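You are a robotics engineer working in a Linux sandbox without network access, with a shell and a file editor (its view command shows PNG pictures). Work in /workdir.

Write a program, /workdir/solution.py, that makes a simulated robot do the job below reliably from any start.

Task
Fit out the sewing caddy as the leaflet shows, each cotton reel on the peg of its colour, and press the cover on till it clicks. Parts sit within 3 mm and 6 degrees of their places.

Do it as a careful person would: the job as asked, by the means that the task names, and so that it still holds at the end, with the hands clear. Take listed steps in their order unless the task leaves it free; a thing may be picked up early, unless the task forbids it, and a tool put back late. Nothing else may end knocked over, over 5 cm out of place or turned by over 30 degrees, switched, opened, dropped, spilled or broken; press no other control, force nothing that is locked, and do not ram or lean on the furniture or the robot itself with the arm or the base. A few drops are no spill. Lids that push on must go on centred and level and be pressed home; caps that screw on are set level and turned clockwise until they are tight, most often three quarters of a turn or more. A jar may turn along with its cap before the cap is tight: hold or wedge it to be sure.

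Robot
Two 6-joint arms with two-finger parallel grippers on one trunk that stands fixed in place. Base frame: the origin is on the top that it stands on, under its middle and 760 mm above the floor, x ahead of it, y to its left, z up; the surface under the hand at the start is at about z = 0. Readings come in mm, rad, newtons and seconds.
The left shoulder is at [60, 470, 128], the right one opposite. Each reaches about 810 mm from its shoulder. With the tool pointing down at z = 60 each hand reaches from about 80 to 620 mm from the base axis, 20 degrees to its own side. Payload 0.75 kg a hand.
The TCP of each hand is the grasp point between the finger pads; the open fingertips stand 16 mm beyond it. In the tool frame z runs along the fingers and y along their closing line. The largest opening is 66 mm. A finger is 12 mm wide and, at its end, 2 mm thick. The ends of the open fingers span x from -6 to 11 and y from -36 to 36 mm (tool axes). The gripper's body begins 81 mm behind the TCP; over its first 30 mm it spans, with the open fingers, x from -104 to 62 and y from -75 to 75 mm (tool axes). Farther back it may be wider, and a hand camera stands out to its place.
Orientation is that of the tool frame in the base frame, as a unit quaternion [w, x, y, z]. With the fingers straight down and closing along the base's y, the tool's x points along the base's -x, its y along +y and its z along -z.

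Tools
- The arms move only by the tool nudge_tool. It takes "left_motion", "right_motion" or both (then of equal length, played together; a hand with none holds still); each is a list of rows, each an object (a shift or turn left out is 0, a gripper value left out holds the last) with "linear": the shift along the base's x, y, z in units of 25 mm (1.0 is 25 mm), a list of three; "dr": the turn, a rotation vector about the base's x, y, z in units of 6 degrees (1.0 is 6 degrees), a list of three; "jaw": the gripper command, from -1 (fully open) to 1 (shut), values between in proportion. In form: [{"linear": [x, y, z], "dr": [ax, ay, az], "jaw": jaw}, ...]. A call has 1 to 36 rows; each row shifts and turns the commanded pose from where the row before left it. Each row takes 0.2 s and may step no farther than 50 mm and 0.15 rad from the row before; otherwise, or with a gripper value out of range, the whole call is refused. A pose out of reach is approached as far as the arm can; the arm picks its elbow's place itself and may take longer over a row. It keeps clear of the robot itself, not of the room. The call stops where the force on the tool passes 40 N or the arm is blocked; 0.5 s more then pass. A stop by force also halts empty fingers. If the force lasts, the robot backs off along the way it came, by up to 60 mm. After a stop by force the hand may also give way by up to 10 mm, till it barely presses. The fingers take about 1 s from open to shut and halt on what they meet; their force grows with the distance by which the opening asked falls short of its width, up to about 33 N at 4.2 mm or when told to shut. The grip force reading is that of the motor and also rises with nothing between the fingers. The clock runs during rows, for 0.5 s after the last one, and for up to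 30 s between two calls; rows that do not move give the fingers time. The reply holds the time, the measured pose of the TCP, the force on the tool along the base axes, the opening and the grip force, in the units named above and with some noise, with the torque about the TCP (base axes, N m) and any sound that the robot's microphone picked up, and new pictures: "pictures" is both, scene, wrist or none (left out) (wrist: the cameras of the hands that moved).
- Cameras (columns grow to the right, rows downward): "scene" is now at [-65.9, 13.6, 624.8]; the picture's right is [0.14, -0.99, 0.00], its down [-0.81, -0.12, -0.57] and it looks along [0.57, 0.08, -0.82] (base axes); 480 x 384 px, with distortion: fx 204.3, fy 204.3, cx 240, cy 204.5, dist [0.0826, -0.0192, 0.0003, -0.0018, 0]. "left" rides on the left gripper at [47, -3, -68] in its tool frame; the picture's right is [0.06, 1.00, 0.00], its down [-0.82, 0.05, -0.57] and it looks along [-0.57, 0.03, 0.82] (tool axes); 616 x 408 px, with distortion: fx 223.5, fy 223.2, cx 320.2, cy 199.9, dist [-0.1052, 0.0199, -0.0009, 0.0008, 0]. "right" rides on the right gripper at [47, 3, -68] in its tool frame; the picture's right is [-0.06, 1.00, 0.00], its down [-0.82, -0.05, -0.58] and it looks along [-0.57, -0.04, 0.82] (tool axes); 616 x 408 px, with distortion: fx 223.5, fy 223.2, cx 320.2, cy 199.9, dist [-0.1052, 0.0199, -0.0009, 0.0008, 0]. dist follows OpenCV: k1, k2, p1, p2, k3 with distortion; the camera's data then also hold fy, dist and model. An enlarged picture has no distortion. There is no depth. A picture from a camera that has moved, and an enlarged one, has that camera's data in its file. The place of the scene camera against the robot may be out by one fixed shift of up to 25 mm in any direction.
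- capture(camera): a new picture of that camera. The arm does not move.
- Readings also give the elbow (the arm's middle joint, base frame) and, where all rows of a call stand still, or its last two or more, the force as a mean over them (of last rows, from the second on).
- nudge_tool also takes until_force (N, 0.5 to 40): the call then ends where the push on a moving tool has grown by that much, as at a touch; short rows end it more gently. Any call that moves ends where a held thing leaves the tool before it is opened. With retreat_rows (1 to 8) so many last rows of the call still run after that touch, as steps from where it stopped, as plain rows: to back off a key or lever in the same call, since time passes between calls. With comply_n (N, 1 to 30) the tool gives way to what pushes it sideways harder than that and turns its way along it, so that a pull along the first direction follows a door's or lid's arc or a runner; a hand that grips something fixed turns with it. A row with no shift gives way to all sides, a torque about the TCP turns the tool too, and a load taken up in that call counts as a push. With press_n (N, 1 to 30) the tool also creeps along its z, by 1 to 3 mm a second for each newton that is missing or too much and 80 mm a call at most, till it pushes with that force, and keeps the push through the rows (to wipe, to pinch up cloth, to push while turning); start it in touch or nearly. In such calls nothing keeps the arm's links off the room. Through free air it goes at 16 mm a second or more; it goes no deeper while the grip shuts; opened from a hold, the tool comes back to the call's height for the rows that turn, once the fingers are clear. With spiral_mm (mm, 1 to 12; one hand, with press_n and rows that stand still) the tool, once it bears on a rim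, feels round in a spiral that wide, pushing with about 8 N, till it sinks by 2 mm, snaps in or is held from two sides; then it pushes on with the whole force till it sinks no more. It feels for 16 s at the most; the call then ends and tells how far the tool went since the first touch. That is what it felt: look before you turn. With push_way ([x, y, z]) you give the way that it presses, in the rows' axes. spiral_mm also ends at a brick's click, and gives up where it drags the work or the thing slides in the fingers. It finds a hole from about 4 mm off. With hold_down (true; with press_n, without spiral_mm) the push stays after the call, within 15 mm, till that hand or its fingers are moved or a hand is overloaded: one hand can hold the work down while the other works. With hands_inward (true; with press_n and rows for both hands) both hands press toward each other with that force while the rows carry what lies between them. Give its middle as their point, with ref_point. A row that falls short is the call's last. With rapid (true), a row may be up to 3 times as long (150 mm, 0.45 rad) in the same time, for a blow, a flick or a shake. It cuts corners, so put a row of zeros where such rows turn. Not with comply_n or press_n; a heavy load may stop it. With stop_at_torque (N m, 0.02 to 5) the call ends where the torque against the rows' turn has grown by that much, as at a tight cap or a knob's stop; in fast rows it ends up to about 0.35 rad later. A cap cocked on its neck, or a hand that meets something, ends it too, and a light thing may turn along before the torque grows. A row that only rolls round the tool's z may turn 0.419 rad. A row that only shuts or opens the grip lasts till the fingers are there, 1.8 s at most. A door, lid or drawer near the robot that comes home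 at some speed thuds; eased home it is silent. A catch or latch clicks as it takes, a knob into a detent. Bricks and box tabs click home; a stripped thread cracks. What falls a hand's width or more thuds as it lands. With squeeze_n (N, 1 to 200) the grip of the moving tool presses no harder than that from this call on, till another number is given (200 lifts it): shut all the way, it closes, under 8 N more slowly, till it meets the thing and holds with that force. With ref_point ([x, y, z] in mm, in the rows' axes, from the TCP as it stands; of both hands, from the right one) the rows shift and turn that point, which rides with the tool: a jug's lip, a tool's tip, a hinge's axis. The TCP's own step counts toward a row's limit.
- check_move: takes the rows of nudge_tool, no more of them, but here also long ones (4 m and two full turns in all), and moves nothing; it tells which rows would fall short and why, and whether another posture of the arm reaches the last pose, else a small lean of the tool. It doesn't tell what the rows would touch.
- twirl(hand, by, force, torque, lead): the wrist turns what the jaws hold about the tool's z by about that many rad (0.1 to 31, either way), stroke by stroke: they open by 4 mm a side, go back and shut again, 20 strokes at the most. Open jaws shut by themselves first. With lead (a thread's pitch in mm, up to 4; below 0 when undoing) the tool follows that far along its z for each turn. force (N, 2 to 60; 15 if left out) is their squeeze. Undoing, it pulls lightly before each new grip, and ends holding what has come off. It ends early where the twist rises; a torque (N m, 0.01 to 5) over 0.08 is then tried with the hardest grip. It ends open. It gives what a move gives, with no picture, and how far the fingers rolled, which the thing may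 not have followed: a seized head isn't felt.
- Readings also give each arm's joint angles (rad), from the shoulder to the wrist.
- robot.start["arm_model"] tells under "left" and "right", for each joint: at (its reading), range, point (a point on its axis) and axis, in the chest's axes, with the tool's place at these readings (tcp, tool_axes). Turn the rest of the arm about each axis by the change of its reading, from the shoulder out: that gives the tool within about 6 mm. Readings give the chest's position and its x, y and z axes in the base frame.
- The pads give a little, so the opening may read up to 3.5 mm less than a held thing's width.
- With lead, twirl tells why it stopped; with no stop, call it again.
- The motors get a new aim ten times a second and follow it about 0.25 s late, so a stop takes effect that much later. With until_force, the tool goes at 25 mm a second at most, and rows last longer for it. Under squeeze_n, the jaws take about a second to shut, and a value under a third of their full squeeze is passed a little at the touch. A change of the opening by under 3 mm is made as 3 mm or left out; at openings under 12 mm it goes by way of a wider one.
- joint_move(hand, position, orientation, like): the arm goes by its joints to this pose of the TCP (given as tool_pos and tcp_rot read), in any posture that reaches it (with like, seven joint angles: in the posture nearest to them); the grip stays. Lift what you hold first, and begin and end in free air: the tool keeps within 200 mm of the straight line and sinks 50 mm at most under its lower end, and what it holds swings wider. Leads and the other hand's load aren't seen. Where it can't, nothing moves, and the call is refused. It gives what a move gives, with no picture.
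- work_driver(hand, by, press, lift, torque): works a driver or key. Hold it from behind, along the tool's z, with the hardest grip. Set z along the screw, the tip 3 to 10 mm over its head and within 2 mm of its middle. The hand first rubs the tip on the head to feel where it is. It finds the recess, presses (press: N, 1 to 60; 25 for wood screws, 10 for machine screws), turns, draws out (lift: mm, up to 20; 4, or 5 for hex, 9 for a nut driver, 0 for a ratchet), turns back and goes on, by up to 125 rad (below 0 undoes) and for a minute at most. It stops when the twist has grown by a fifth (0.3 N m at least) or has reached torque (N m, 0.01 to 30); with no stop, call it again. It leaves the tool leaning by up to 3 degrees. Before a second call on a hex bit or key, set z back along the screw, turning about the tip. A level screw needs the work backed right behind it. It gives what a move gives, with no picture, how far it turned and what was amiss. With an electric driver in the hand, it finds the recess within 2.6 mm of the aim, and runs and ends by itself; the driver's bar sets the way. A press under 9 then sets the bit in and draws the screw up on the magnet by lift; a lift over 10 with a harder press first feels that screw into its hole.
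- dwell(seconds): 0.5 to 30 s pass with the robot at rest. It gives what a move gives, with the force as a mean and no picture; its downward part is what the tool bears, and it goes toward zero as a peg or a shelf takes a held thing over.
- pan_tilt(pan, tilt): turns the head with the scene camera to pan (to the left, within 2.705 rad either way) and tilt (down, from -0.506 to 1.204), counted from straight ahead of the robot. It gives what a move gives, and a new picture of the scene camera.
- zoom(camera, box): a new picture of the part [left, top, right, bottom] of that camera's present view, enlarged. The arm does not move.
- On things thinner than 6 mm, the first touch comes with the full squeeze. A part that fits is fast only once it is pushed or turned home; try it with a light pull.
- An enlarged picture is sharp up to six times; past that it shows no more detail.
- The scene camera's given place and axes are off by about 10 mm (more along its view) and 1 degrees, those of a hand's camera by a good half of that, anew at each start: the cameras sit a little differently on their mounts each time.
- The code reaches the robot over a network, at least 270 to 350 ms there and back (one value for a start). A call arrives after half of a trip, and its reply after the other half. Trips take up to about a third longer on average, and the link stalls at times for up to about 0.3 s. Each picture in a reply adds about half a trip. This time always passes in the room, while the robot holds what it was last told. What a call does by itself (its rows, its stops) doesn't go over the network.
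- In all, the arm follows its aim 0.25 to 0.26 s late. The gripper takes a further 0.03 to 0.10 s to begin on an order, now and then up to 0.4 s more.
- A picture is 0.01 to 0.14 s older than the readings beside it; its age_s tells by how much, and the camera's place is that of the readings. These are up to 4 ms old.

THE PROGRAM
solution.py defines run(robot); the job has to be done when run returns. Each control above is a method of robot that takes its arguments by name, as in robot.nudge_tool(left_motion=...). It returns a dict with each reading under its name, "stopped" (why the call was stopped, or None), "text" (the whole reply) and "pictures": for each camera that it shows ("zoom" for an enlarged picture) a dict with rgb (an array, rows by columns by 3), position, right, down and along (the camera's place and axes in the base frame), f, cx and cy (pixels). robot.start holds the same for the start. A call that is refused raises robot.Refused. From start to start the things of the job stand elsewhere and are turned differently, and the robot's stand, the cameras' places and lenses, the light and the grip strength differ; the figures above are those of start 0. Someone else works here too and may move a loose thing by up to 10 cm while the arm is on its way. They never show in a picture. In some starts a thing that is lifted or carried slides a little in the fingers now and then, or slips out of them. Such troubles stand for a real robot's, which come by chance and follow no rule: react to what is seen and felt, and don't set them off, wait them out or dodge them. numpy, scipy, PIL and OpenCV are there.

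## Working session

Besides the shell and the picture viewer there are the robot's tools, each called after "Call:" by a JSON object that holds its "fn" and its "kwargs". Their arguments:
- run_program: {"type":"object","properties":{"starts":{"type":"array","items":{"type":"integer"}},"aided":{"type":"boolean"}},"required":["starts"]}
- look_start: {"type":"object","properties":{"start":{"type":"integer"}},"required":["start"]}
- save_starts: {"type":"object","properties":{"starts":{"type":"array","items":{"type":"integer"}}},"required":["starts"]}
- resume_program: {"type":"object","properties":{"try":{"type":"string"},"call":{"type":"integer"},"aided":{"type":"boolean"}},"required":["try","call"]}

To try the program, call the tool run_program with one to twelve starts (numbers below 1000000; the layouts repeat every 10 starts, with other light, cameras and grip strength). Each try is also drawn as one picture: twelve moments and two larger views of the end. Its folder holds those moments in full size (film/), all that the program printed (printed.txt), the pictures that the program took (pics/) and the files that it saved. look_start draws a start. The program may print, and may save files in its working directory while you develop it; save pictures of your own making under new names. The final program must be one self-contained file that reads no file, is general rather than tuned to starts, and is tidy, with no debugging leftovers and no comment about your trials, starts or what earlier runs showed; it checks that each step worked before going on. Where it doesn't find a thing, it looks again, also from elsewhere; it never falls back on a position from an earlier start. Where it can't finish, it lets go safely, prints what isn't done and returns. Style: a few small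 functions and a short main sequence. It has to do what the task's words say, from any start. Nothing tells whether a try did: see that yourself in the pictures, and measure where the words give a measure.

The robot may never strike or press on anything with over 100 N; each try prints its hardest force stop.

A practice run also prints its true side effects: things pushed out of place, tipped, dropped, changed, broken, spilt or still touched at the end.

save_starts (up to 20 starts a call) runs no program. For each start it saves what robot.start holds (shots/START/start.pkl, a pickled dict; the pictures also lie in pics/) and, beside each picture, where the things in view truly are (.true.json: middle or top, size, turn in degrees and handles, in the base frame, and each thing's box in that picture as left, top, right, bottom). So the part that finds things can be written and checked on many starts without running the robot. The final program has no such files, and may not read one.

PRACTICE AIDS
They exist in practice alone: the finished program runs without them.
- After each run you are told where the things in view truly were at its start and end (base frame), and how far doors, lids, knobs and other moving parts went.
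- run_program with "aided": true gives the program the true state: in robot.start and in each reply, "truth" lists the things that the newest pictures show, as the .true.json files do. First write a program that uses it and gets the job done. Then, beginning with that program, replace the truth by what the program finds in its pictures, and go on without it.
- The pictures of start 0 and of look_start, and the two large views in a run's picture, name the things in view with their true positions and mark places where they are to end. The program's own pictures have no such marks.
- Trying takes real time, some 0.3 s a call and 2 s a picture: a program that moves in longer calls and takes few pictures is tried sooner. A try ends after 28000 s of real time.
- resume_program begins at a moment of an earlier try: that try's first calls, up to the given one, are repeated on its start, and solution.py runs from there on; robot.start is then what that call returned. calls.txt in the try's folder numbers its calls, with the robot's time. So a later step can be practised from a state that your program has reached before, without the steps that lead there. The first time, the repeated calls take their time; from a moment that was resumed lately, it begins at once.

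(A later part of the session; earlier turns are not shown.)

```bash
cd /workdir; cat src/00_head.py src/10_shape.py src/20_things.py
```

```text
"""Fit out the sewing caddy as its leaflet shows and press the cover on.

Every thing is known by its shape and colours, and is placed in the pictures by fitting the
edges of that shape. The caddy is the common reference: the scene camera and both arms are
calibrated on it, and a held part is steered home by looking at part and caddy together.
Units are mm, rad and N. Poses are 4 x 4 matrices in the caddy's frame: its origin lies on
the desk under the middle of the tray, and its x runs from the wells to the reels.
"""
import itertools
from collections import namedtuple

import cv2
import numpy as np
from scipy.spatial.transform import Rotation

X, Y, Z = np.eye(3)
DEG = np.pi / 180


# ---------------------------------------------------------------- poses

def pose(place=(0, 0, 0), turn=(0, 0, 0)):
    """The pose with this origin and this rotation vector."""
    T = np.eye(4)
    T[:3, :3], T[:3, 3] = cv2.Rodrigues(np.array(turn, float))[0], place
    return T


def poses(places, turns):
    """An array of poses from their origins and a Rotation that holds as many turns."""
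    T = np.tile(np.eye(4), (len(turns), 1, 1))
    T[:, :3, :3], T[:, :3, 3] = turns.as_matrix(), places
    return T


def aim(place, heading, lean):
    """The tool pose whose fingers point down, but for a lean toward the heading."""
    return pose(place, heading * Z) @ pose(turn=(np.pi - lean) * Y)


def inverse(T):
    return np.linalg.inv(T)


def apply(T, points):
    return np.asarray(points, float) @ T[:3, :3].T + T[:3, 3]


def unit(v):
    return v / (np.linalg.norm(v, axis=-1, keepdims=True) + 1e-12)


def moved(T, step):
    """T shifted by step[:3] and turned about its own origin by step[3:], both in fixed axes."""
    out = pose(turn=step[3:]) @ T
    out[:3, 3] = T[:3, 3] + step[:3]
    return out


def raised(T, height):
    return pose(height * Z) @ T


def gap(A, B):
    """The step that moves pose A to pose B."""
    turn = Rotation.from_matrix(B[:3, :3] @ A[:3, :3].T).as_rotvec()
    return np.r_[B[:3, 3] - A[:3, 3], turn]


def spread(*sigmas):
    """Covariance of a pose from three spreads in mm and three in degrees."""
    return np.diag((np.array(sigmas, float) * [1, 1, 1, DEG, DEG, DEG]) ** 2)


# ---------------------------------------------------------------- shapes

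# Hue, hue tolerance, least and most saturation. Where two faces meet, the earlier colour
# names the edge. 'light' is brighter than what lies beside it and 'dark' darker; 'grey' and
# 'any' take whatever edge there is, and 'none' only hides what lies behind it.
COLOURS = {
    'red': (1, 9, .56, 2), 'orange': (24, 7, .64, 2), 'yellow': (51, 6, .62, 2),
    'green': (131, 18, .38, 2), 'blue': (223, 8, .52, 2), 'purple': (269, 14, .4, 2),
    'pink': (337, 11, .26, .58), 'rose': (0, 10, .16, .66), 'brass': (45, 6, .48, .86),
    'gold': (39, 8, .5, .9), 'brown': (24, 6.5, .36, .78), 'wood': (33, 8, .28, .58), 'sky': (207, 12, .2, .55),
    'tray': (207, 11, .45, 2), 'dark': (0, 999, -1, 2), 'white': (0, 999, -1, .24),
    'light': (0, 999, -1, .24), 'grey': (0, 999, -1, .27), 'any': (0, 999, -1, 2),
    'none': (0, -999, -1, 2)}
NAMES = list(COLOURS)
RANGES = np.array(list(COLOURS.values()), np.float32)
DARK, WHITE, LIGHT, GREY, ANY, NONE = range(len(NAMES) - 6, len(NAMES))


def loft(rings, colours):
    """Coloured quads between closed rings that run anticlockwise, listed from the top down."""
    rings = np.array(rings, float)
    ahead = np.roll(rings, -1, axis=1)
    quads = np.stack([rings[:-1], rings[1:], ahead[1:], ahead[:-1]], axis=2)
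    return [(q, NAMES.index(c)) for band, c in zip(quads, colours.split()) for q in band]


def lathe(profile, colours, at=(0, 0), sides=24):
    """A round body from its (radius, height) profile."""
    a = np.arange(sides) * 2 * np.pi / sides
    ring = np.c_[np.cos(a), np.sin(a), 0 * a] * (1 + 2.5 / sides ** 2)
    return loft([ring * r + [*at, z] for r, z in profile], colours)


def oblong(half_x, half_y, corner, z, at=(0, 0)):
    """A ring in the form of a rectangle with round corners."""
    points = []
    for k, (sx, sy) in enumerate(((1, 1), (-1, 1), (-1, -1), (1, -1))):
        a = (k + np.linspace(0, 1, 4)) * np.pi / 2
        middle = np.array([sx * (half_x - corner), sy * (half_y - corner)])
        arc = middle + corner * np.c_[np.cos(a), np.sin(a)]
        side = -2 * middle * ((1, 0), (0, 1))[k % 2]
        points += [*arc, *(arc[-1] + side * t for t in np.arange(1, 6) / 6)]
    return np.c_[np.array(points) + at, np.full(len(points), z)]


def block(half_x, half_y, corner, low, high, colours, at=(0, 0)):
    """A closed block; the colours are those of its top, sides and bottom."""
    return loft([oblong(s * half_x, s * half_y, s * corner, z, at)
                 for s, z in ((0, high), (1, high), (1, low), (0, low))], colours)


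class Shape:
    """A coloured surface, with sample points along its edges and spots on its faces."""

    def __init__(self, faces, spacing=3.0, origin=(0, 0, 0)):
        self.quads = np.array([q for q, _ in faces]) - origin
        self.colour = np.array([c for _, c in faces] + [NONE])
        self.centre = self.quads.mean(axis=1)
        cross = np.cross(self.quads[:, 2] - self.quads[:, 0], self.quads[:, 3] - self.quads[:, 1])
        self.normal = unit(cross)
        corners = [[tuple(p) for p in q] for q in self.quads.round(3).tolist()]
        owner = {(a, b): i for i, q in enumerate(corners)
                 for a, b in zip(q, q[1:] + q[:1]) if a != b}
        rows = []
        for (a, b), i in owner.items():
            j = owner.get((b, a), -1)
            a, b = np.array(a), np.array(b)
            if self.colour[i] == NONE:
                continue
            convex = j < 0 or (self.centre[j] - a) @ self.normal[i] < -1e-3
            if convex or self.colour[i] < self.colour[j]:
                n = int(np.linalg.norm(b - a) / spacing) + 1
                rows += [(*(a + (b - a) * (k + .5) / n), *unit(b - a), i, j, convex)
                         for k in range(n)]
        rows = np.array(rows).reshape(-1, 9)
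        self.point, self.tangent = rows[:, :3], rows[:, 3:6]
        self.face, self.other, self.convex = rows[:, 6:].astype(int).T
        area = np.linalg.norm(cross, axis=1) * (self.colour[:-1] < ANY)
        random = np.random.default_rng(0)
        self.spot_face = random.choice(len(area), 600, p=area / area.sum())
        u, v = random.random((2, 600, 1))
        a, b, c, d = self.quads[self.spot_face].transpose(1, 0, 2)
        self.spot = (a + u * (b - a)) * (1 - v) + (d + u * (c - d)) * v

    def facing(self, eye):
        return ((eye - self.centre) * self.normal).sum(axis=1) > 0

    def edges(self, eye):
        """Points, tangents and colours of the outlines and colour borders seen from eye."""
        front = np.r_[self.facing(eye), False]
        border = self.colour[self.face] < self.colour[self.other]
        seen = front[self.face] & np.where(front[self.other], border, self.convex > 0)
        return self.point[seen], self.tangent[seen], self.colour[self.face[seen]]


# ---------------------------------------------------------------- the things of the job

RAINBOW = ('red', 'orange', 'yellow', 'green', 'blue', 'purple')
PEGS = {c: (4.1, 100 - 40 * i) for i, c in enumerate(RAINBOW)}
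WELLS = {'red': (-50, 85), 'pink': (-50, 0), 'yellow': (-50, -85)}
CUPS = {'brown': (0, 17), 'white': (0, -17)}
POST, SPINDLE, PINS = (2, 85), (2, -85), ((59.6, 80), (59.6, -40))


def tray_faces():
    """The tray about its middle, with heights counted from the desk."""
    walls = ((0, 0, 0, 12.3), (87.5, 127.5, 5.5, 12.3), (87.5, 127.5, 5.5, 34), (90.1, 130, 8, 34),
             (90.1, 130, 8, 18.8), (94.3, 134.1, 11.4, 18.8), (94.3, 134.1, 11.4, 11.3))
    faces = loft([oblong(*wall) for wall in walls], 'tray ' * 6)
    for colour, at in WELLS.items():
        faces += lathe([(0, 19), (22.9, 19), (23.8, 19), (23.8, 23.7), (26.4, 23.7), (26.4, 12.3)],
                       f'{colour} none none any none', at, 32)
    for colour, at in CUPS.items():
        faces += lathe([(0, 15), (8.2, 15), (8.2, 28.8), (11.1, 28.8), (11.1, 12.3)],
                       f'none none {colour} {colour}', at)
    for at, tip, radius, top, pad in ((POST, 3.5, 5.5, 33, 11), (SPINDLE, 1.2, 2.5, 59, 9)):
        faces += lathe([(0, top), (tip, top), (radius, top - 2.6), (radius, 18.9), (pad, 18.9), (pad, 12.3)],
                       'white white white any none', at)
    for at in PINS:
        faces += lathe([(0, 21.1), (1.3, 21.1), (2.55, 18.6), (2.55, 12.3)], 'white ' * 3, at, 12)
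    return faces


def rack_faces():
    faces = block(22.85, 117.8, 3.8, 0, 7.9, 'light light none')
    for colour, (x, y) in PEGS.items():
        faces += lathe([(0, 35.5), (1.6, 35.5), (3, 33), (3, 7.9)], f'{colour} ' * 3, (x, y), 16)
        faces += lathe([(0, 8), (5.45, 8)], colour, (-15.3, y), 16)
    for _, y in PINS:
        faces += lathe([(0, 8), (3.6, 8)], 'dark', (0, y), 12)
    return faces


def divider_faces(half):
    outline = ((0, 0, 35), (1.5, 15, 35), (1.5, 20, 22), (1.5, half, 22), (1.5, half, 3),
               (1.5, half - 3, 0), (0, 0, 0))
    return loft([oblong(x, y, x / 4, z) for x, y, z in outline], 'grey ' * 6)


def cover_faces():
    faces = block(94, 134, 11, 0, 62.6, 'none none none') + block(6.6, 49.5, 2, 75.2, 83.2, 'tray ' * 3)
    for side in (1, -1):
        faces += block(25, 1, .4, 0, 23.6, 'tray ' * 3, (0, 135.5 * side))
    return faces


def reel_faces(colour):
    half = [(0, 34), (3.5, 34), (3.5, 40), (4.95, 40), (11.25, 40), (12.5, 40), (12.5, 37.55), (12.1, 37.55)]
    colours = f'none none white {colour} white white none'.split()
    return lathe(half + [(r, 40 - z) for r, z in half[::-1]], ' '.join([*colours, colour, *colours[::-1]]))


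def disc_faces(colour, top, colours):
    return lathe(top + [(21, 15.8), (23, 13.8), (23, 1), (22, 0), (0, 0)], colours + f' {colour}' * 5, sides=32)


def cushion_faces():
    dome = [(21.1 * np.sin(a) ** .87, 14.3 + 17.4 * np.cos(a) ** .87) for a in np.linspace(0, 1.57, 7)]
    return lathe(dome + [(23, 13.6), (23, 1), (22, 0), (0, 0)], 'pink ' * 6 + 'wood ' * 4, sides=32)


CHALK = lathe([(0, 55), (2, 55), (7.5, 40), (7.5, 1.2), (6.3, 0), (0, 0)], 'sky sky white white white')
CASE = lathe([(0, 55), (6, 55), (7.5, 53.5), (7.5, 28.8), (7.5, 24.6), (7.5, 1.2), (6.3, 0), (0, 0)],
             'brown brown brown gold brown brown brown')
THIMBLE = lathe([(0, 21.5), (5.3, 21.5), (7.5, 18), (9.2, 0), (0, 0)], 'brass brass brass any')
BOBBIN = lathe([(0, 11.5), (2.95, 11.5), (10.1, 11.5), (10.1, 10.4), (9.4, 10.4), (9.4, 1.1), (10.1, 1.1),
                (10.1, 0), (2.95, 0), (0, 0)], 'dark grey grey none grey none grey grey dark')


class Kind:
    """A kind of part. Its origin is its middle; heights are given from its foot."""

    def __init__(self, name, faces, width, grip, mark, turns=24, foot=0, two_ended=False):
        corners = np.array([quad for quad, _ in faces]).reshape(-1, 3)
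        self.half = abs(corners).max(axis=0) * [1, 1, .5]
        self.name, self.width, self.foot, self.round = name, width, foot, turns > 2
        self.shape = Shape(faces, 2.5 if self.round else 4, self.half[2] * Z)
        self.heading = np.pi / 2 * (turns == 2)
        self.outline = len(self.shape.edges(np.array([400., 0, 400]))[0])
        self.grip = np.array(grip) - self.half[2] * Z
        self.mark = (NAMES.index(mark[0]), mark[1], (mark[2] - self.half[2]) * Z)
        self.turns = np.array([pose(turn=2 * np.pi * k / turns * Z) for k in range(turns)])
        self.ends = [np.eye(4), pose(turn=np.pi * Y)][:1 + two_ended]

    def seat(self, at, foot, turn=0):
        return pose((*at, foot + self.half[2]), turn * Z)

    def depth(self, T):
        """How far its lowest point lies under its middle in pose T."""
        return -(self.shape.quads @ T[2, :3]).min()


TRAY = Shape(tray_faces(), 5)
RACK = Kind('reel rack', rack_faces(), 46, (4.1, 0, 22), ('light', 23, 7.9), turns=1, foot=17.4)
REELS = {c: Kind(f'{c} reel', reel_faces(c), 25, (0, 0, 26), (c, 12, 20), two_ended=True) for c in RAINBOW}
SHORT = Kind('short divider', divider_faces(57), 3, (0, 0, 27), ('grey', 1.5, 22), turns=2, foot=9.4)
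LONG = Kind('long divider', divider_faces(126), 3, (0, 0, 27), ('grey', 1.5, 22), turns=2, foot=9.4)
WHEEL = Kind('needle wheel', disc_faces('red', [(0, 16), (4.2, 16), (20.1, 16)], 'red rose'), 46, (0, 0, 11), ('rose', 18, 16))
CUSHION = Kind('pin cushion', cushion_faces(), 46, (0, 0, 11), ('pink', 18, 22))
TAPE = Kind('tape measure', disc_faces('yellow', [(0, 18), (5.8, 18), (7, 16.8), (7, 15.8)], 'white white white'), 46, (0, 0, 11), ('yellow', 20, 10))
PENCIL = Kind('chalk pencil', CHALK, 15, (0, 0, 35), ('sky', 5, 45))
NEEDLES = Kind('needle case', CASE, 15, (0, 0, 38), ('brown', 8, 27))
THIMBLE = Kind('thimble', THIMBLE, 17, (0, 0, 11), ('brass', 8, 11))
BOBBIN = Kind('bobbin', BOBBIN, 20, (0, 0, 7), ('grey', 9, 6), two_ended=True)
COVER = Kind('cover', cover_faces(), 13.2, (0, 0, 76), ('tray', 6.6, 83.2), turns=2, foot=9.4)

# A step of the leaflet: the part, where it belongs, and how far it goes into or onto its holder.
Step = namedtuple('Step', 'kind seat depth')
RACK_SEAT = RACK.seat((59.6, 0), 12.3)
LEAFLET = [
    Step(RACK, RACK_SEAT, 8.8),
    *(Step(REELS[c], REELS[c].seat((59.6 + x, y), 20.2), 27.6) for c, (x, y) in PEGS.items()),
    *(Step(SHORT, SHORT.seat((-30, y), 12.3, np.pi / 2), 21.7) for y in (42.5, -42.5)),
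    Step(LONG, LONG.seat((30.3, 0), 12.3), 21.7),
    *(Step(kind, kind.seat(WELLS[c], 19), 4.7) for kind, c in zip((WHEEL, CUSHION, TAPE), WELLS)),
    *(Step(kind, kind.seat(CUPS[c], 15), 13.8) for kind, c in ((PENCIL, 'white'), (NEEDLES, 'brown'))),
    Step(THIMBLE, THIMBLE.seat(POST, 18.9), 14.1),
    *(Step(BOBBIN, BOBBIN.seat(SPINDLE, foot), 59 - foot) for foot in (18.9, 30.4, 41.9)),
    Step(COVER, COVER.seat((0, 0), 18.8), 15.2)]
```

```bash
cd /workdir; cat src/30_vision.py src/35_find.py
```

```text
# ---------------------------------------------------------------- seeing

Fit = namedtuple('Fit', 'pose share count info')


def likeness(rgb, colour):
    """How well pixels match a colour index (or an array of them), from 0 to 1."""
    hsv = cv2.cvtColor(rgb.reshape(-1, 1, 3), cv2.COLOR_RGB2HSV).reshape(rgb.shape)
    hue, width, low, high = np.moveaxis(RANGES[colour], -1, 0)
    margins = ((width - abs((hsv[..., 0] - hue + 180) % 360 - 180)) / 5,
               (hsv[..., 1] - low) / .12, (high - hsv[..., 1]) / .12, (hsv[..., 2] - 15) / 12)
    return np.prod([np.clip(m + .5, 0, 1) for m in margins], axis=0)


def contrast(inside, outside, colour):
    """How well pairs of pixels match the two sides of an edge of a colour, from -1 to 1."""
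    like = likeness(inside, colour)
    step = np.clip(6 * np.log((inside.sum(axis=-1) + 24) / (outside.sum(axis=-1) + 24)), -1, 1)
    plain = like - likeness(outside, colour)
    return np.select([colour == DARK, colour == WHITE, colour == LIGHT, colour >= GREY],
                     [-step, np.maximum(plain, like * step), like * step, like * abs(step) ** .5], plain)


class Shot:
    """A picture, the pose of its camera, and the things that may hide others in it."""

    def __init__(self, picture, camera, gains=np.ones(3)):
        self.rgb = cv2.GaussianBlur(np.float32(picture['rgb'] * gains), (0, 0), .7)
        self.size = np.array(self.rgb.shape[1::-1])
        self.f = np.array([picture['f'], picture.get('fy', picture['f'])])
        self.middle = np.array([picture['cx'], picture['cy']]) - .5
        self.dist = np.array(picture.get('dist', np.zeros(5)), float)
        self.camera, self.gains, self.blockers = camera, gains, []

    @property
    def eye(self):
        return self.camera[:3, 3]

    def project(self, points):
        local = (points - self.eye) @ self.camera[:3, :3]
        ab = local[..., :2] / np.maximum(local[..., 2:], 1e-3)
        ab /= np.maximum(1, np.linalg.norm(ab, axis=-1, keepdims=True) / 2.2)
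        a, b = ab[..., 0], ab[..., 1]
        k1, k2, p1, p2 = self.dist[:4]
        r2 = a * a + b * b
        k = 1 + k1 * r2 + k2 * r2 * r2 + 2 * p1 * b + 2 * p2 * a
        return self.middle + self.f * np.stack([a * k + p2 * r2, b * k + p1 * r2], axis=-1)

    def on_level(self, pixels, z):
        """The points at height z that show at these pixels."""
        ab = cv2.undistortPoints((pixels[:, None] - self.middle) / self.f, np.eye(3), self.dist)
        rays = np.c_[ab[:, 0], np.ones(len(ab))] @ self.camera[:3, :3].T
        return self.eye + rays * (z - self.eye[2]) / rays[:, 2:]

    def within(self, pixels, margin=3):
        return ((pixels > margin) & (pixels < self.size - 1 - margin)).all(axis=-1)

    def sample(self, pixels):
        return cv2.remap(self.rgb, pixels.astype(np.float32), None, cv2.INTER_LINEAR,
                         borderMode=cv2.BORDER_REPLICATE)

    def patch(self, point, half, scale):
        """A small picture that looks right at a point, at scale px to the mm and half mm each way."""
        along, n = unit(point - self.eye), int(half * scale)
        right = unit(np.cross(self.camera[:3, 1], along))
        camera = self.camera.copy()
        camera[:3, :3] = np.c_[right, np.cross(along, right), along]
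        steps = (np.arange(-2 * n, 2 * n) + .5) / (2 * scale)
        pixels = self.project(point + steps[:, None, None] * camera[:3, 1] + steps[:, None] * right)
        rgb = cv2.resize(self.sample(pixels), (2 * n, 2 * n), interpolation=cv2.INTER_AREA)
        patch = Shot({'rgb': rgb, 'f': scale * np.linalg.norm(point - self.eye), 'cx': n, 'cy': n}, camera)
        patch.blockers = self.blockers
        return patch

    def paint(self, things, window):
        """Draws things within a window of pixels: the face at each pixel, and those faces."""
        faces = []
        for shape, T in things:
            front = shape.facing(apply(inverse(T), self.eye))
            faces.append((apply(T, shape.quads[front]), shape.normal[front] @ T[:3, :3].T,
                          shape.colour[:-1][front]))
        quads, normals, colours = map(np.concatenate, zip(*faces))
        depth, corners = (quads - self.eye) @ self.camera[:3, 2], self.project(quads)
        drawn = ((corners.max(axis=1) > window[0]) & (corners.min(axis=1) < window[1])).all(axis=1)
        drawn = np.flatnonzero(drawn & (depth.min(axis=1) > 1))
        canvas = np.full(self.rgb.shape[:2], -1, np.int32)
        corners = np.round(corners * 8).astype(np.int32)
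        for i in drawn[np.argsort(-depth[drawn].max(axis=1))]:
            cv2.fillConvexPoly(canvas, corners[i], int(i), shift=3)
        return canvas, np.r_[quads[:, 0], [Z]], np.r_[normals, [0 * Z]], np.r_[colours, NONE]

    def index(self, pixels):
        return tuple(np.round(np.clip(pixels, 0, self.size - 1)).astype(int).T[::-1])

    def edges(self, shape, T):
        """The edges of a shape at pose T that stand out in this picture, in the shape's frame."""
        edges = shape.edges(apply(inverse(T), self.eye))
        points = apply(T, edges[0])
        pixels, _, out = self.frame(points, edges[1] @ T[:3, :3].T)
        seen = self.within(pixels)
        if seen.any():
            window = pixels[seen].min(axis=0) - 3, pixels[seen].max(axis=0) + 3
            canvas, corner, normal, colour = self.paint([(shape, T)] + self.blockers, window)
            for side in (-2, 0, 2):
                face = canvas[self.index(pixels + side * out)]
                seen &= ((corner[face] - points) * normal[face]).sum(axis=1) < (3 if side else .8)
            seen &= (colour[face] != edges[2]) | (edges[2] >= DARK)
        return tuple(column[seen] for column in edges)

    def frame(self, points, tangents):
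        """Pixels of edge points, and the picture's directions along and out of the edges."""
        pixels = self.project(points)
        along = unit(self.project(points + .1 * tangents) - pixels)
        return pixels, along, along[..., ::-1] * [-1, 1]

    def offsets(self, edges, T, reach):
        """How far out from each expected edge the real one lies (px), and if there is one."""
        points, tangents, colours = edges
        pixels, along, out = self.frame(apply(T, points), tangents @ T[:3, :3].T)
        steps = np.arange(-reach - 2, reach + 2.1, .5)
        line = pixels[:, None] + steps[:, None] * out[:, None]
        rgb = sum(self.sample(line + k * along[:, None]) for k in (-1.3, 0, 1.3)) / 3
        slope = np.linalg.norm(rgb[:, 6:-2] - rgb[:, 2:-6], axis=2)
        slope /= 2 * rgb.mean(axis=(1, 2))[:, None] + 20
        score = slope * contrast(rgb[:, :-8], rgb[:, 8:], colours[:, None])
        steps = steps[4:-4]
        before, peak, after = slope[:, :-2], slope[:, 1:-1], slope[:, 2:]
        score = (score * np.exp(-(steps / reach) ** 2))[:, 1:-1] * (peak >= before) * (peak > after)
        k = np.arange(len(points)), score.argmax(axis=1)
        fine = (before[k] - after[k]) / np.minimum(before[k] - 2 * peak[k] + after[k], -1e-9) / 4
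        return steps[1 + k[1]] + np.clip(fine, -.25, .25), (score[k] > .04) & self.within(pixels), out

    def scores(self, shape, T, guesses, width):
        """How well the shape's coloured edges fit the picture at each of many poses like T."""
        points, tangents, colours = shape.edges(apply(inverse(T), self.eye))
        use = np.flatnonzero(colours != ANY)
        use, scores = use[::len(use) // 250 + 1], []
        for some in np.array_split(guesses, len(guesses) // 1000 + 1):
            turns = some[:, :3, :3].transpose(0, 2, 1)
            pixels, _, out = self.frame(points[use] @ turns + some[:, None, :3, 3], tangents[use] @ turns)
            score = contrast(self.sample(pixels - width * out), self.sample(pixels + width * out), colours[use])
            scores.append((score * self.within(pixels)).mean(axis=1))
        return np.concatenate(scores)

    def agreement(self, shape, T):
        """The share of the shape's surface in view that has the colour it should have."""
        seen = shape.facing(apply(inverse(T), self.eye))[shape.spot_face]
        rgb = self.sample(self.project(apply(T, shape.spot[seen]))[None])[0]
        return likeness(rgb, shape.colour[shape.spot_face[seen]]).mean()

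    def showing(self, shape, T):
        """A mask of the pixels at which the shape should show and whose colour agrees."""
        canvas, _, _, colours = self.paint([(shape, T)], (0, self.size))
        mask = canvas >= 0
        if mask.any():
            mask[mask] = likeness(self.rgb[mask], np.minimum(colours[canvas[mask]], ANY)) > .3
        return cv2.dilate(np.uint8(mask), np.ones((5, 5)))


def fit(shots, shape, prior, cov, start=None, reaches=(7, 5, 3, 2)):
    """The pose at which the shape's edges best match the pictures, given a rough one."""
    T, stiff = prior if start is None else start, np.linalg.inv(cov)
    for n, reach in enumerate(reaches):
        if n in (0, len(reaches) - 2):
            edges = [shot.edges(shape, T) for shot in shots]
        rows, errors, total = [np.zeros((0, 6))], [np.zeros(0)], 0
        for shot, seen in zip(shots, edges):
            if len(seen[0]):
                offset, found, out = shot.offsets(seen, T, reach)
                points = apply(T, seen[0][found])
                slope = np.stack([((shot.project(points + .01 * e) - shot.project(points))
                                   * out[found]).sum(axis=1) * 100 for e in (X, Y, Z)], axis=1)
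                rows.append(np.c_[slope, np.cross(points - T[:3, 3], slope)])
                errors.append(offset[found])
                total += len(found)
        rows, errors, step = np.concatenate(rows), np.concatenate(errors), np.zeros(6)
        for scale in np.array([1, .5, .3, .3]) * reach:
            weight = 1 / (1 + ((errors - rows @ step) / scale) ** 2) ** 2
            info = rows.T @ (rows * weight[:, None])
            step = np.linalg.solve(info + stiff, rows.T @ (weight * errors) + stiff @ gap(T, prior))
        T = moved(T, step)
    count = int((abs(errors - rows @ step) < 1).sum())
    return Fit(T, count / max(total, 1), count, info)


def search(shot, shape, prior, cov, draws=1500, tries=4):
    """As fit, where the rough pose may be too far off for its edges to be found from there."""
    steps = np.random.default_rng(0).multivariate_normal(np.zeros(6), cov, draws)
    guesses = poses(prior[:3, 3] + steps[:, :3],
                    Rotation.from_rotvec(steps[:, 3:]) * Rotation.from_matrix(prior[:3, :3]))
    starts = [prior, *guesses[np.argsort(-shot.scores(shape, prior, guesses, 4))[:tries]]]
    return max((fit([shot], shape, prior, cov, start, (10, 7, 5, 3, 2)) for start in starts),
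               key=lambda found: found.count * found.share)


# ---------------------------------------------------------------- finding things

BOARD = np.array([[-100, -365], [245, 327]])
BOARD_TOP = 9.2
WORK_AREA = np.array([[-310, -420], [330, 520]])
TILTS = [pose(turn=2 * np.pi * k / count * Z) @ pose(turn=tilt * DEG * Y)
         for tilt, count in ((0, 1), (20, 8), (42, 12), (65, 16), (90, 24)) for k in range(count)]


def floor_under(point):
    return BOARD_TOP * ((point[..., :2] > BOARD[0]) & (point[..., :2] < BOARD[1])).all(axis=-1)


def in_work_area(point):
    """Whether a point lies in reach before the leaflet and the robot."""
    x, y = point[..., 0], point[..., 1]
    return (x > np.where(y > 80, -300, -190)) & (x < np.where(y > 150, 325, 255)) & (y > -420) & (y < 520)


def white_balance(shot):
    """The gains that make the board's mat grey in a picture of the caddy."""
    points = np.mgrid[-90:235:8, -150:320:8, 9:10].reshape(3, -1).T
    pixels = shot.project(points)
    rgb = shot.sample(pixels[shot.within(pixels)][None])[0]
    rgb = rgb[rgb.min(axis=1) > .6 * rgb.max(axis=1)]
    return shot.gains * [.98, 1, 1.02] / np.median(rgb / rgb.mean(axis=1, keepdims=True), axis=0)


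def grain(rgb, *maps):
    """Edges as complex numbers: the size tells how clear each is, the angle is twice its own."""
    layers = np.dstack([np.log(rgb + 8), *(cv2.GaussianBlur(m, (0, 0), .8) / 2 for m in maps)])
    gx, gy = (cv2.Sobel(layers, -1, *order) for order in ((1, 0), (0, 1)))
    edge = ((gx + 1j * gy) ** 2).sum(axis=2)
    return edge / (abs(edge) + .5)


def blobs(shot, kind, most, explained):
    """Points at the middles of the clearest patches that have a part's colour and size."""
    colour, radius, _ = kind.mark
    radius *= shot.f[0] / np.linalg.norm(shot.on_level(shot.size[None] / 2, 0) - shot.eye) / 3
    like = likeness(shot.rgb, colour) * (1 - explained) * (abs(grain(shot.rgb)) if colour == GREY else 1)
    like = cv2.resize(like, None, fx=1 / 3, fy=1 / 3, interpolation=cv2.INTER_AREA)
    response = np.subtract(*(cv2.GaussianBlur(like, (0, 0), k * radius) for k in (.6, 1.5)))
    peaks = (response == cv2.dilate(response, np.ones((int(radius) + 3,) * 2))) & (response > .04)
    pixels = np.argwhere(peaks)[np.argsort(-response[peaks])][:, ::-1] * 3. + 1
    points = shot.on_level(pixels, 20) if len(pixels) else np.zeros((0, 3))
    return points[in_work_area(points)][:most]


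class Window:
    """The edges and colours round a point of a picture, over which a part's likeness is slid."""

    def __init__(self, shot, kind, point, reach):
        self.kind, self.scale = kind, 1.2
        self.shot = shot.patch(point, np.linalg.norm(kind.half) * 1.7 + reach, self.scale)
        self.colours = np.unique(kind.shape.colour[kind.shape.spot_face])
        light = np.log(self.shot.rgb.sum(axis=2) + 24)
        dark = np.clip(4 * (cv2.GaussianBlur(light, (0, 0), 4) - light), 0, 1)
        maps = [dark if c == DARK else likeness(self.shot.rgb, c) for c in self.colours]
        edges = grain(self.shot.rgb, *(m for m, c in zip(maps, self.colours) if c < DARK))
        self.maps = np.float32([edges.real, edges.imag, *maps])

    def slide(self, T, reach):
        """The merit of the best shift of pose T across the view, and the shifted pose."""
        shape, n = self.kind.shape, int(reach * self.scale)
        windows = np.lib.stride_tricks.sliding_window_view(self.maps, (2 * n + 1,) * 2, (1, 2))

        def total(channels, pixels, weights):
            column, row = np.clip(np.round(pixels).astype(int) - n, 0, windows.shape[1] - 1).T
            return np.maximum(np.tensordot(np.float32(weights), windows[channels, row, column], 1), 0)

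        eye = apply(inverse(T), self.shot.eye)
        points, tangents, _ = shape.edges(eye)
        pixels, _, out = self.shot.frame(apply(T, points), tangents @ T[:3, :3].T)
        angle = (out @ [1, 1j]) ** 2 / len(out)
        merit = total(np.repeat([0, 1], len(out)), np.r_[pixels, pixels], np.r_[angle.real, angle.imag])
        weight = (unit(eye - shape.spot) * shape.normal[shape.spot_face]).sum(axis=1)
        seen = weight > .2
        colour = np.searchsorted(self.colours, shape.colour[shape.spot_face[seen]])
        weight = weight[seen] / np.sqrt(np.bincount(colour, weight[seen]))[colour]
        merit *= total(2 + colour, self.shot.project(apply(T, shape.spot[seen])), weight / weight.sum()) ** 1.5
        merit *= min(len(out) / self.kind.outline, 1) ** .5
        row, column = np.unravel_index(merit.argmax(), merit.shape)
        return merit.max(), pose(self.shot.camera[:3, :2] @ [column - n, row - n] / self.scale) @ T


def resting(kind, T, eye):
    """Pose T, slid along the line of sight until the part rests on what is under it."""
    T, ray = T.copy(), T[:3, 3] - eye
    for _ in range(2):
        T[:3, 3] += ray * (floor_under(T[:3, 3]) + kind.depth(T) - T[2, 3]) / ray[2]
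    return T


def slack(kind, T, shift, height, tilt):
    """The covariance of a part's rough pose; a round part's turn about its axis does not show."""
    cov = spread(shift, shift, height, tilt, tilt, tilt)
    if kind.round:
        cov[3:, 3:] -= .999 * cov[3, 3] * np.outer(T[:3, 2], T[:3, 2])
    return cov


def identify(shot, kind, point, reach=12):
    """The merit and the pose with which a round part best explains the picture near a point."""
    def rated(T, reach):
        merit, T = window.slide(T, reach)
        leaning = .9 - .06 * kind.half[2] / kind.half[0]
        return merit * (1.1 if T[2, 2] > .998 else 1 if abs(T[2, 2]) < .15 else leaning), T

    window = Window(shot, kind, point, reach)
    rough = [rated(resting(kind, pose(point - T[:3, :3] @ kind.mark[2]) @ T, shot.eye), reach) for T in TILTS]
    results = [(0, rough[0][1])]
    for k, (merit, T) in enumerate(rough[:1] + sorted(rough[1:], key=first, reverse=True)[:3]):
        if merit > .08:
            T = resting(kind, T, shot.eye)
            found = fit([shot.patch(T[:3, 3], 45, 1.6)], kind.shape, T, slack(kind, T, 4, 2, 8 if k else .2),
                        reaches=(4, 3, 2, 2))
            results.append((rated(found.pose, 1)[0] * found.share ** .3, found.pose))
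    return max(results, key=first)


def first(pair):
    return pair[0]


def long_parts(shot, kind, explained):
    """Merits and poses of a long part, tried beside every long straight edge in the picture."""
    _, beside, ridge = kind.mark
    grey = cv2.normalize(np.log(shot.rgb[..., 0] + 8), None, 0, 255, cv2.NORM_MINMAX, cv2.CV_8U)
    ends = cv2.createLineSegmentDetector().detect(grey)[0].reshape(-1, 2, 2).astype(float)
    ends = ends[explained[shot.index(ends.mean(axis=1))] == 0]
    ends = shot.on_level(ends.reshape(-1, 2), kind.foot + kind.half[2] + ridge[2]).reshape(-1, 2, 3)
    grid = np.array([(side * beside + x, y, 0) for side in (1, -1) for x in (-2, 0, 2) for y in range(-84, 85, 4)])
    rough, tried = [], []
    for a, b in ends:
        if np.linalg.norm(b - a) > 25 and in_work_area((a + b) / 2):
            for turn in np.arange(2 // len(kind.turns)) * np.pi + np.arctan2(*(b - a)[1::-1]) + np.pi / 2:
                T = pose((a + b) / 2 - ridge, turn * Z)
                guesses = poses(apply(T, grid), Rotation.from_rotvec([turn * Z] * len(grid)))
                scores = shot.scores(kind.shape, T, guesses, 2)
                rough.append((scores.max(), guesses[scores.argmax()]))
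    for _, T in sorted(rough, key=first, reverse=True):
        if len(tried) < 10 and all(np.linalg.norm(gap(T, other)[:3]) > 4 for other in tried):
            tried.append(T)
            found = fit([shot], kind.shape, T, spread(4, 4, 1, .3, .3, 2), reaches=(6, 4, 3, 2))
            yield found.share * shot.agreement(kind.shape, found.pose), found.pose


def recognise(shot, wanted, known):
    """Finds the wanted parts, where the known things do not already explain the picture."""
    explained, wanted, found = np.zeros(shot.rgb.shape[:2], np.uint8), list(wanted), []
    for shape, T in known:
        explained |= shot.showing(shape, T)
    for group in ([RACK], [COVER], [LONG], [SHORT], [kind for kind in wanted if kind.round]):
        candidates = []
        for kind in filter(wanted.__contains__, dict.fromkeys(group)):
            if kind.round:
                points = blobs(shot, kind, 30 if kind is BOBBIN else 6, explained)
                candidates += [(*identify(shot, kind, point), kind) for point in points]
            else:
                candidates += [(*pair, kind) for pair in long_parts(shot, kind, explained)]
        for merit, T, kind in sorted(candidates, key=first, reverse=True):
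            if kind in wanted and merit > (.12 if kind.round else .35):
                own = shot.showing(kind.shape, T)
                if (own & explained).sum() < .5 * own.sum():
                    wanted.remove(kind)
                    found.append((kind, T, merit))
                    explained |= own
    return found, explained
```

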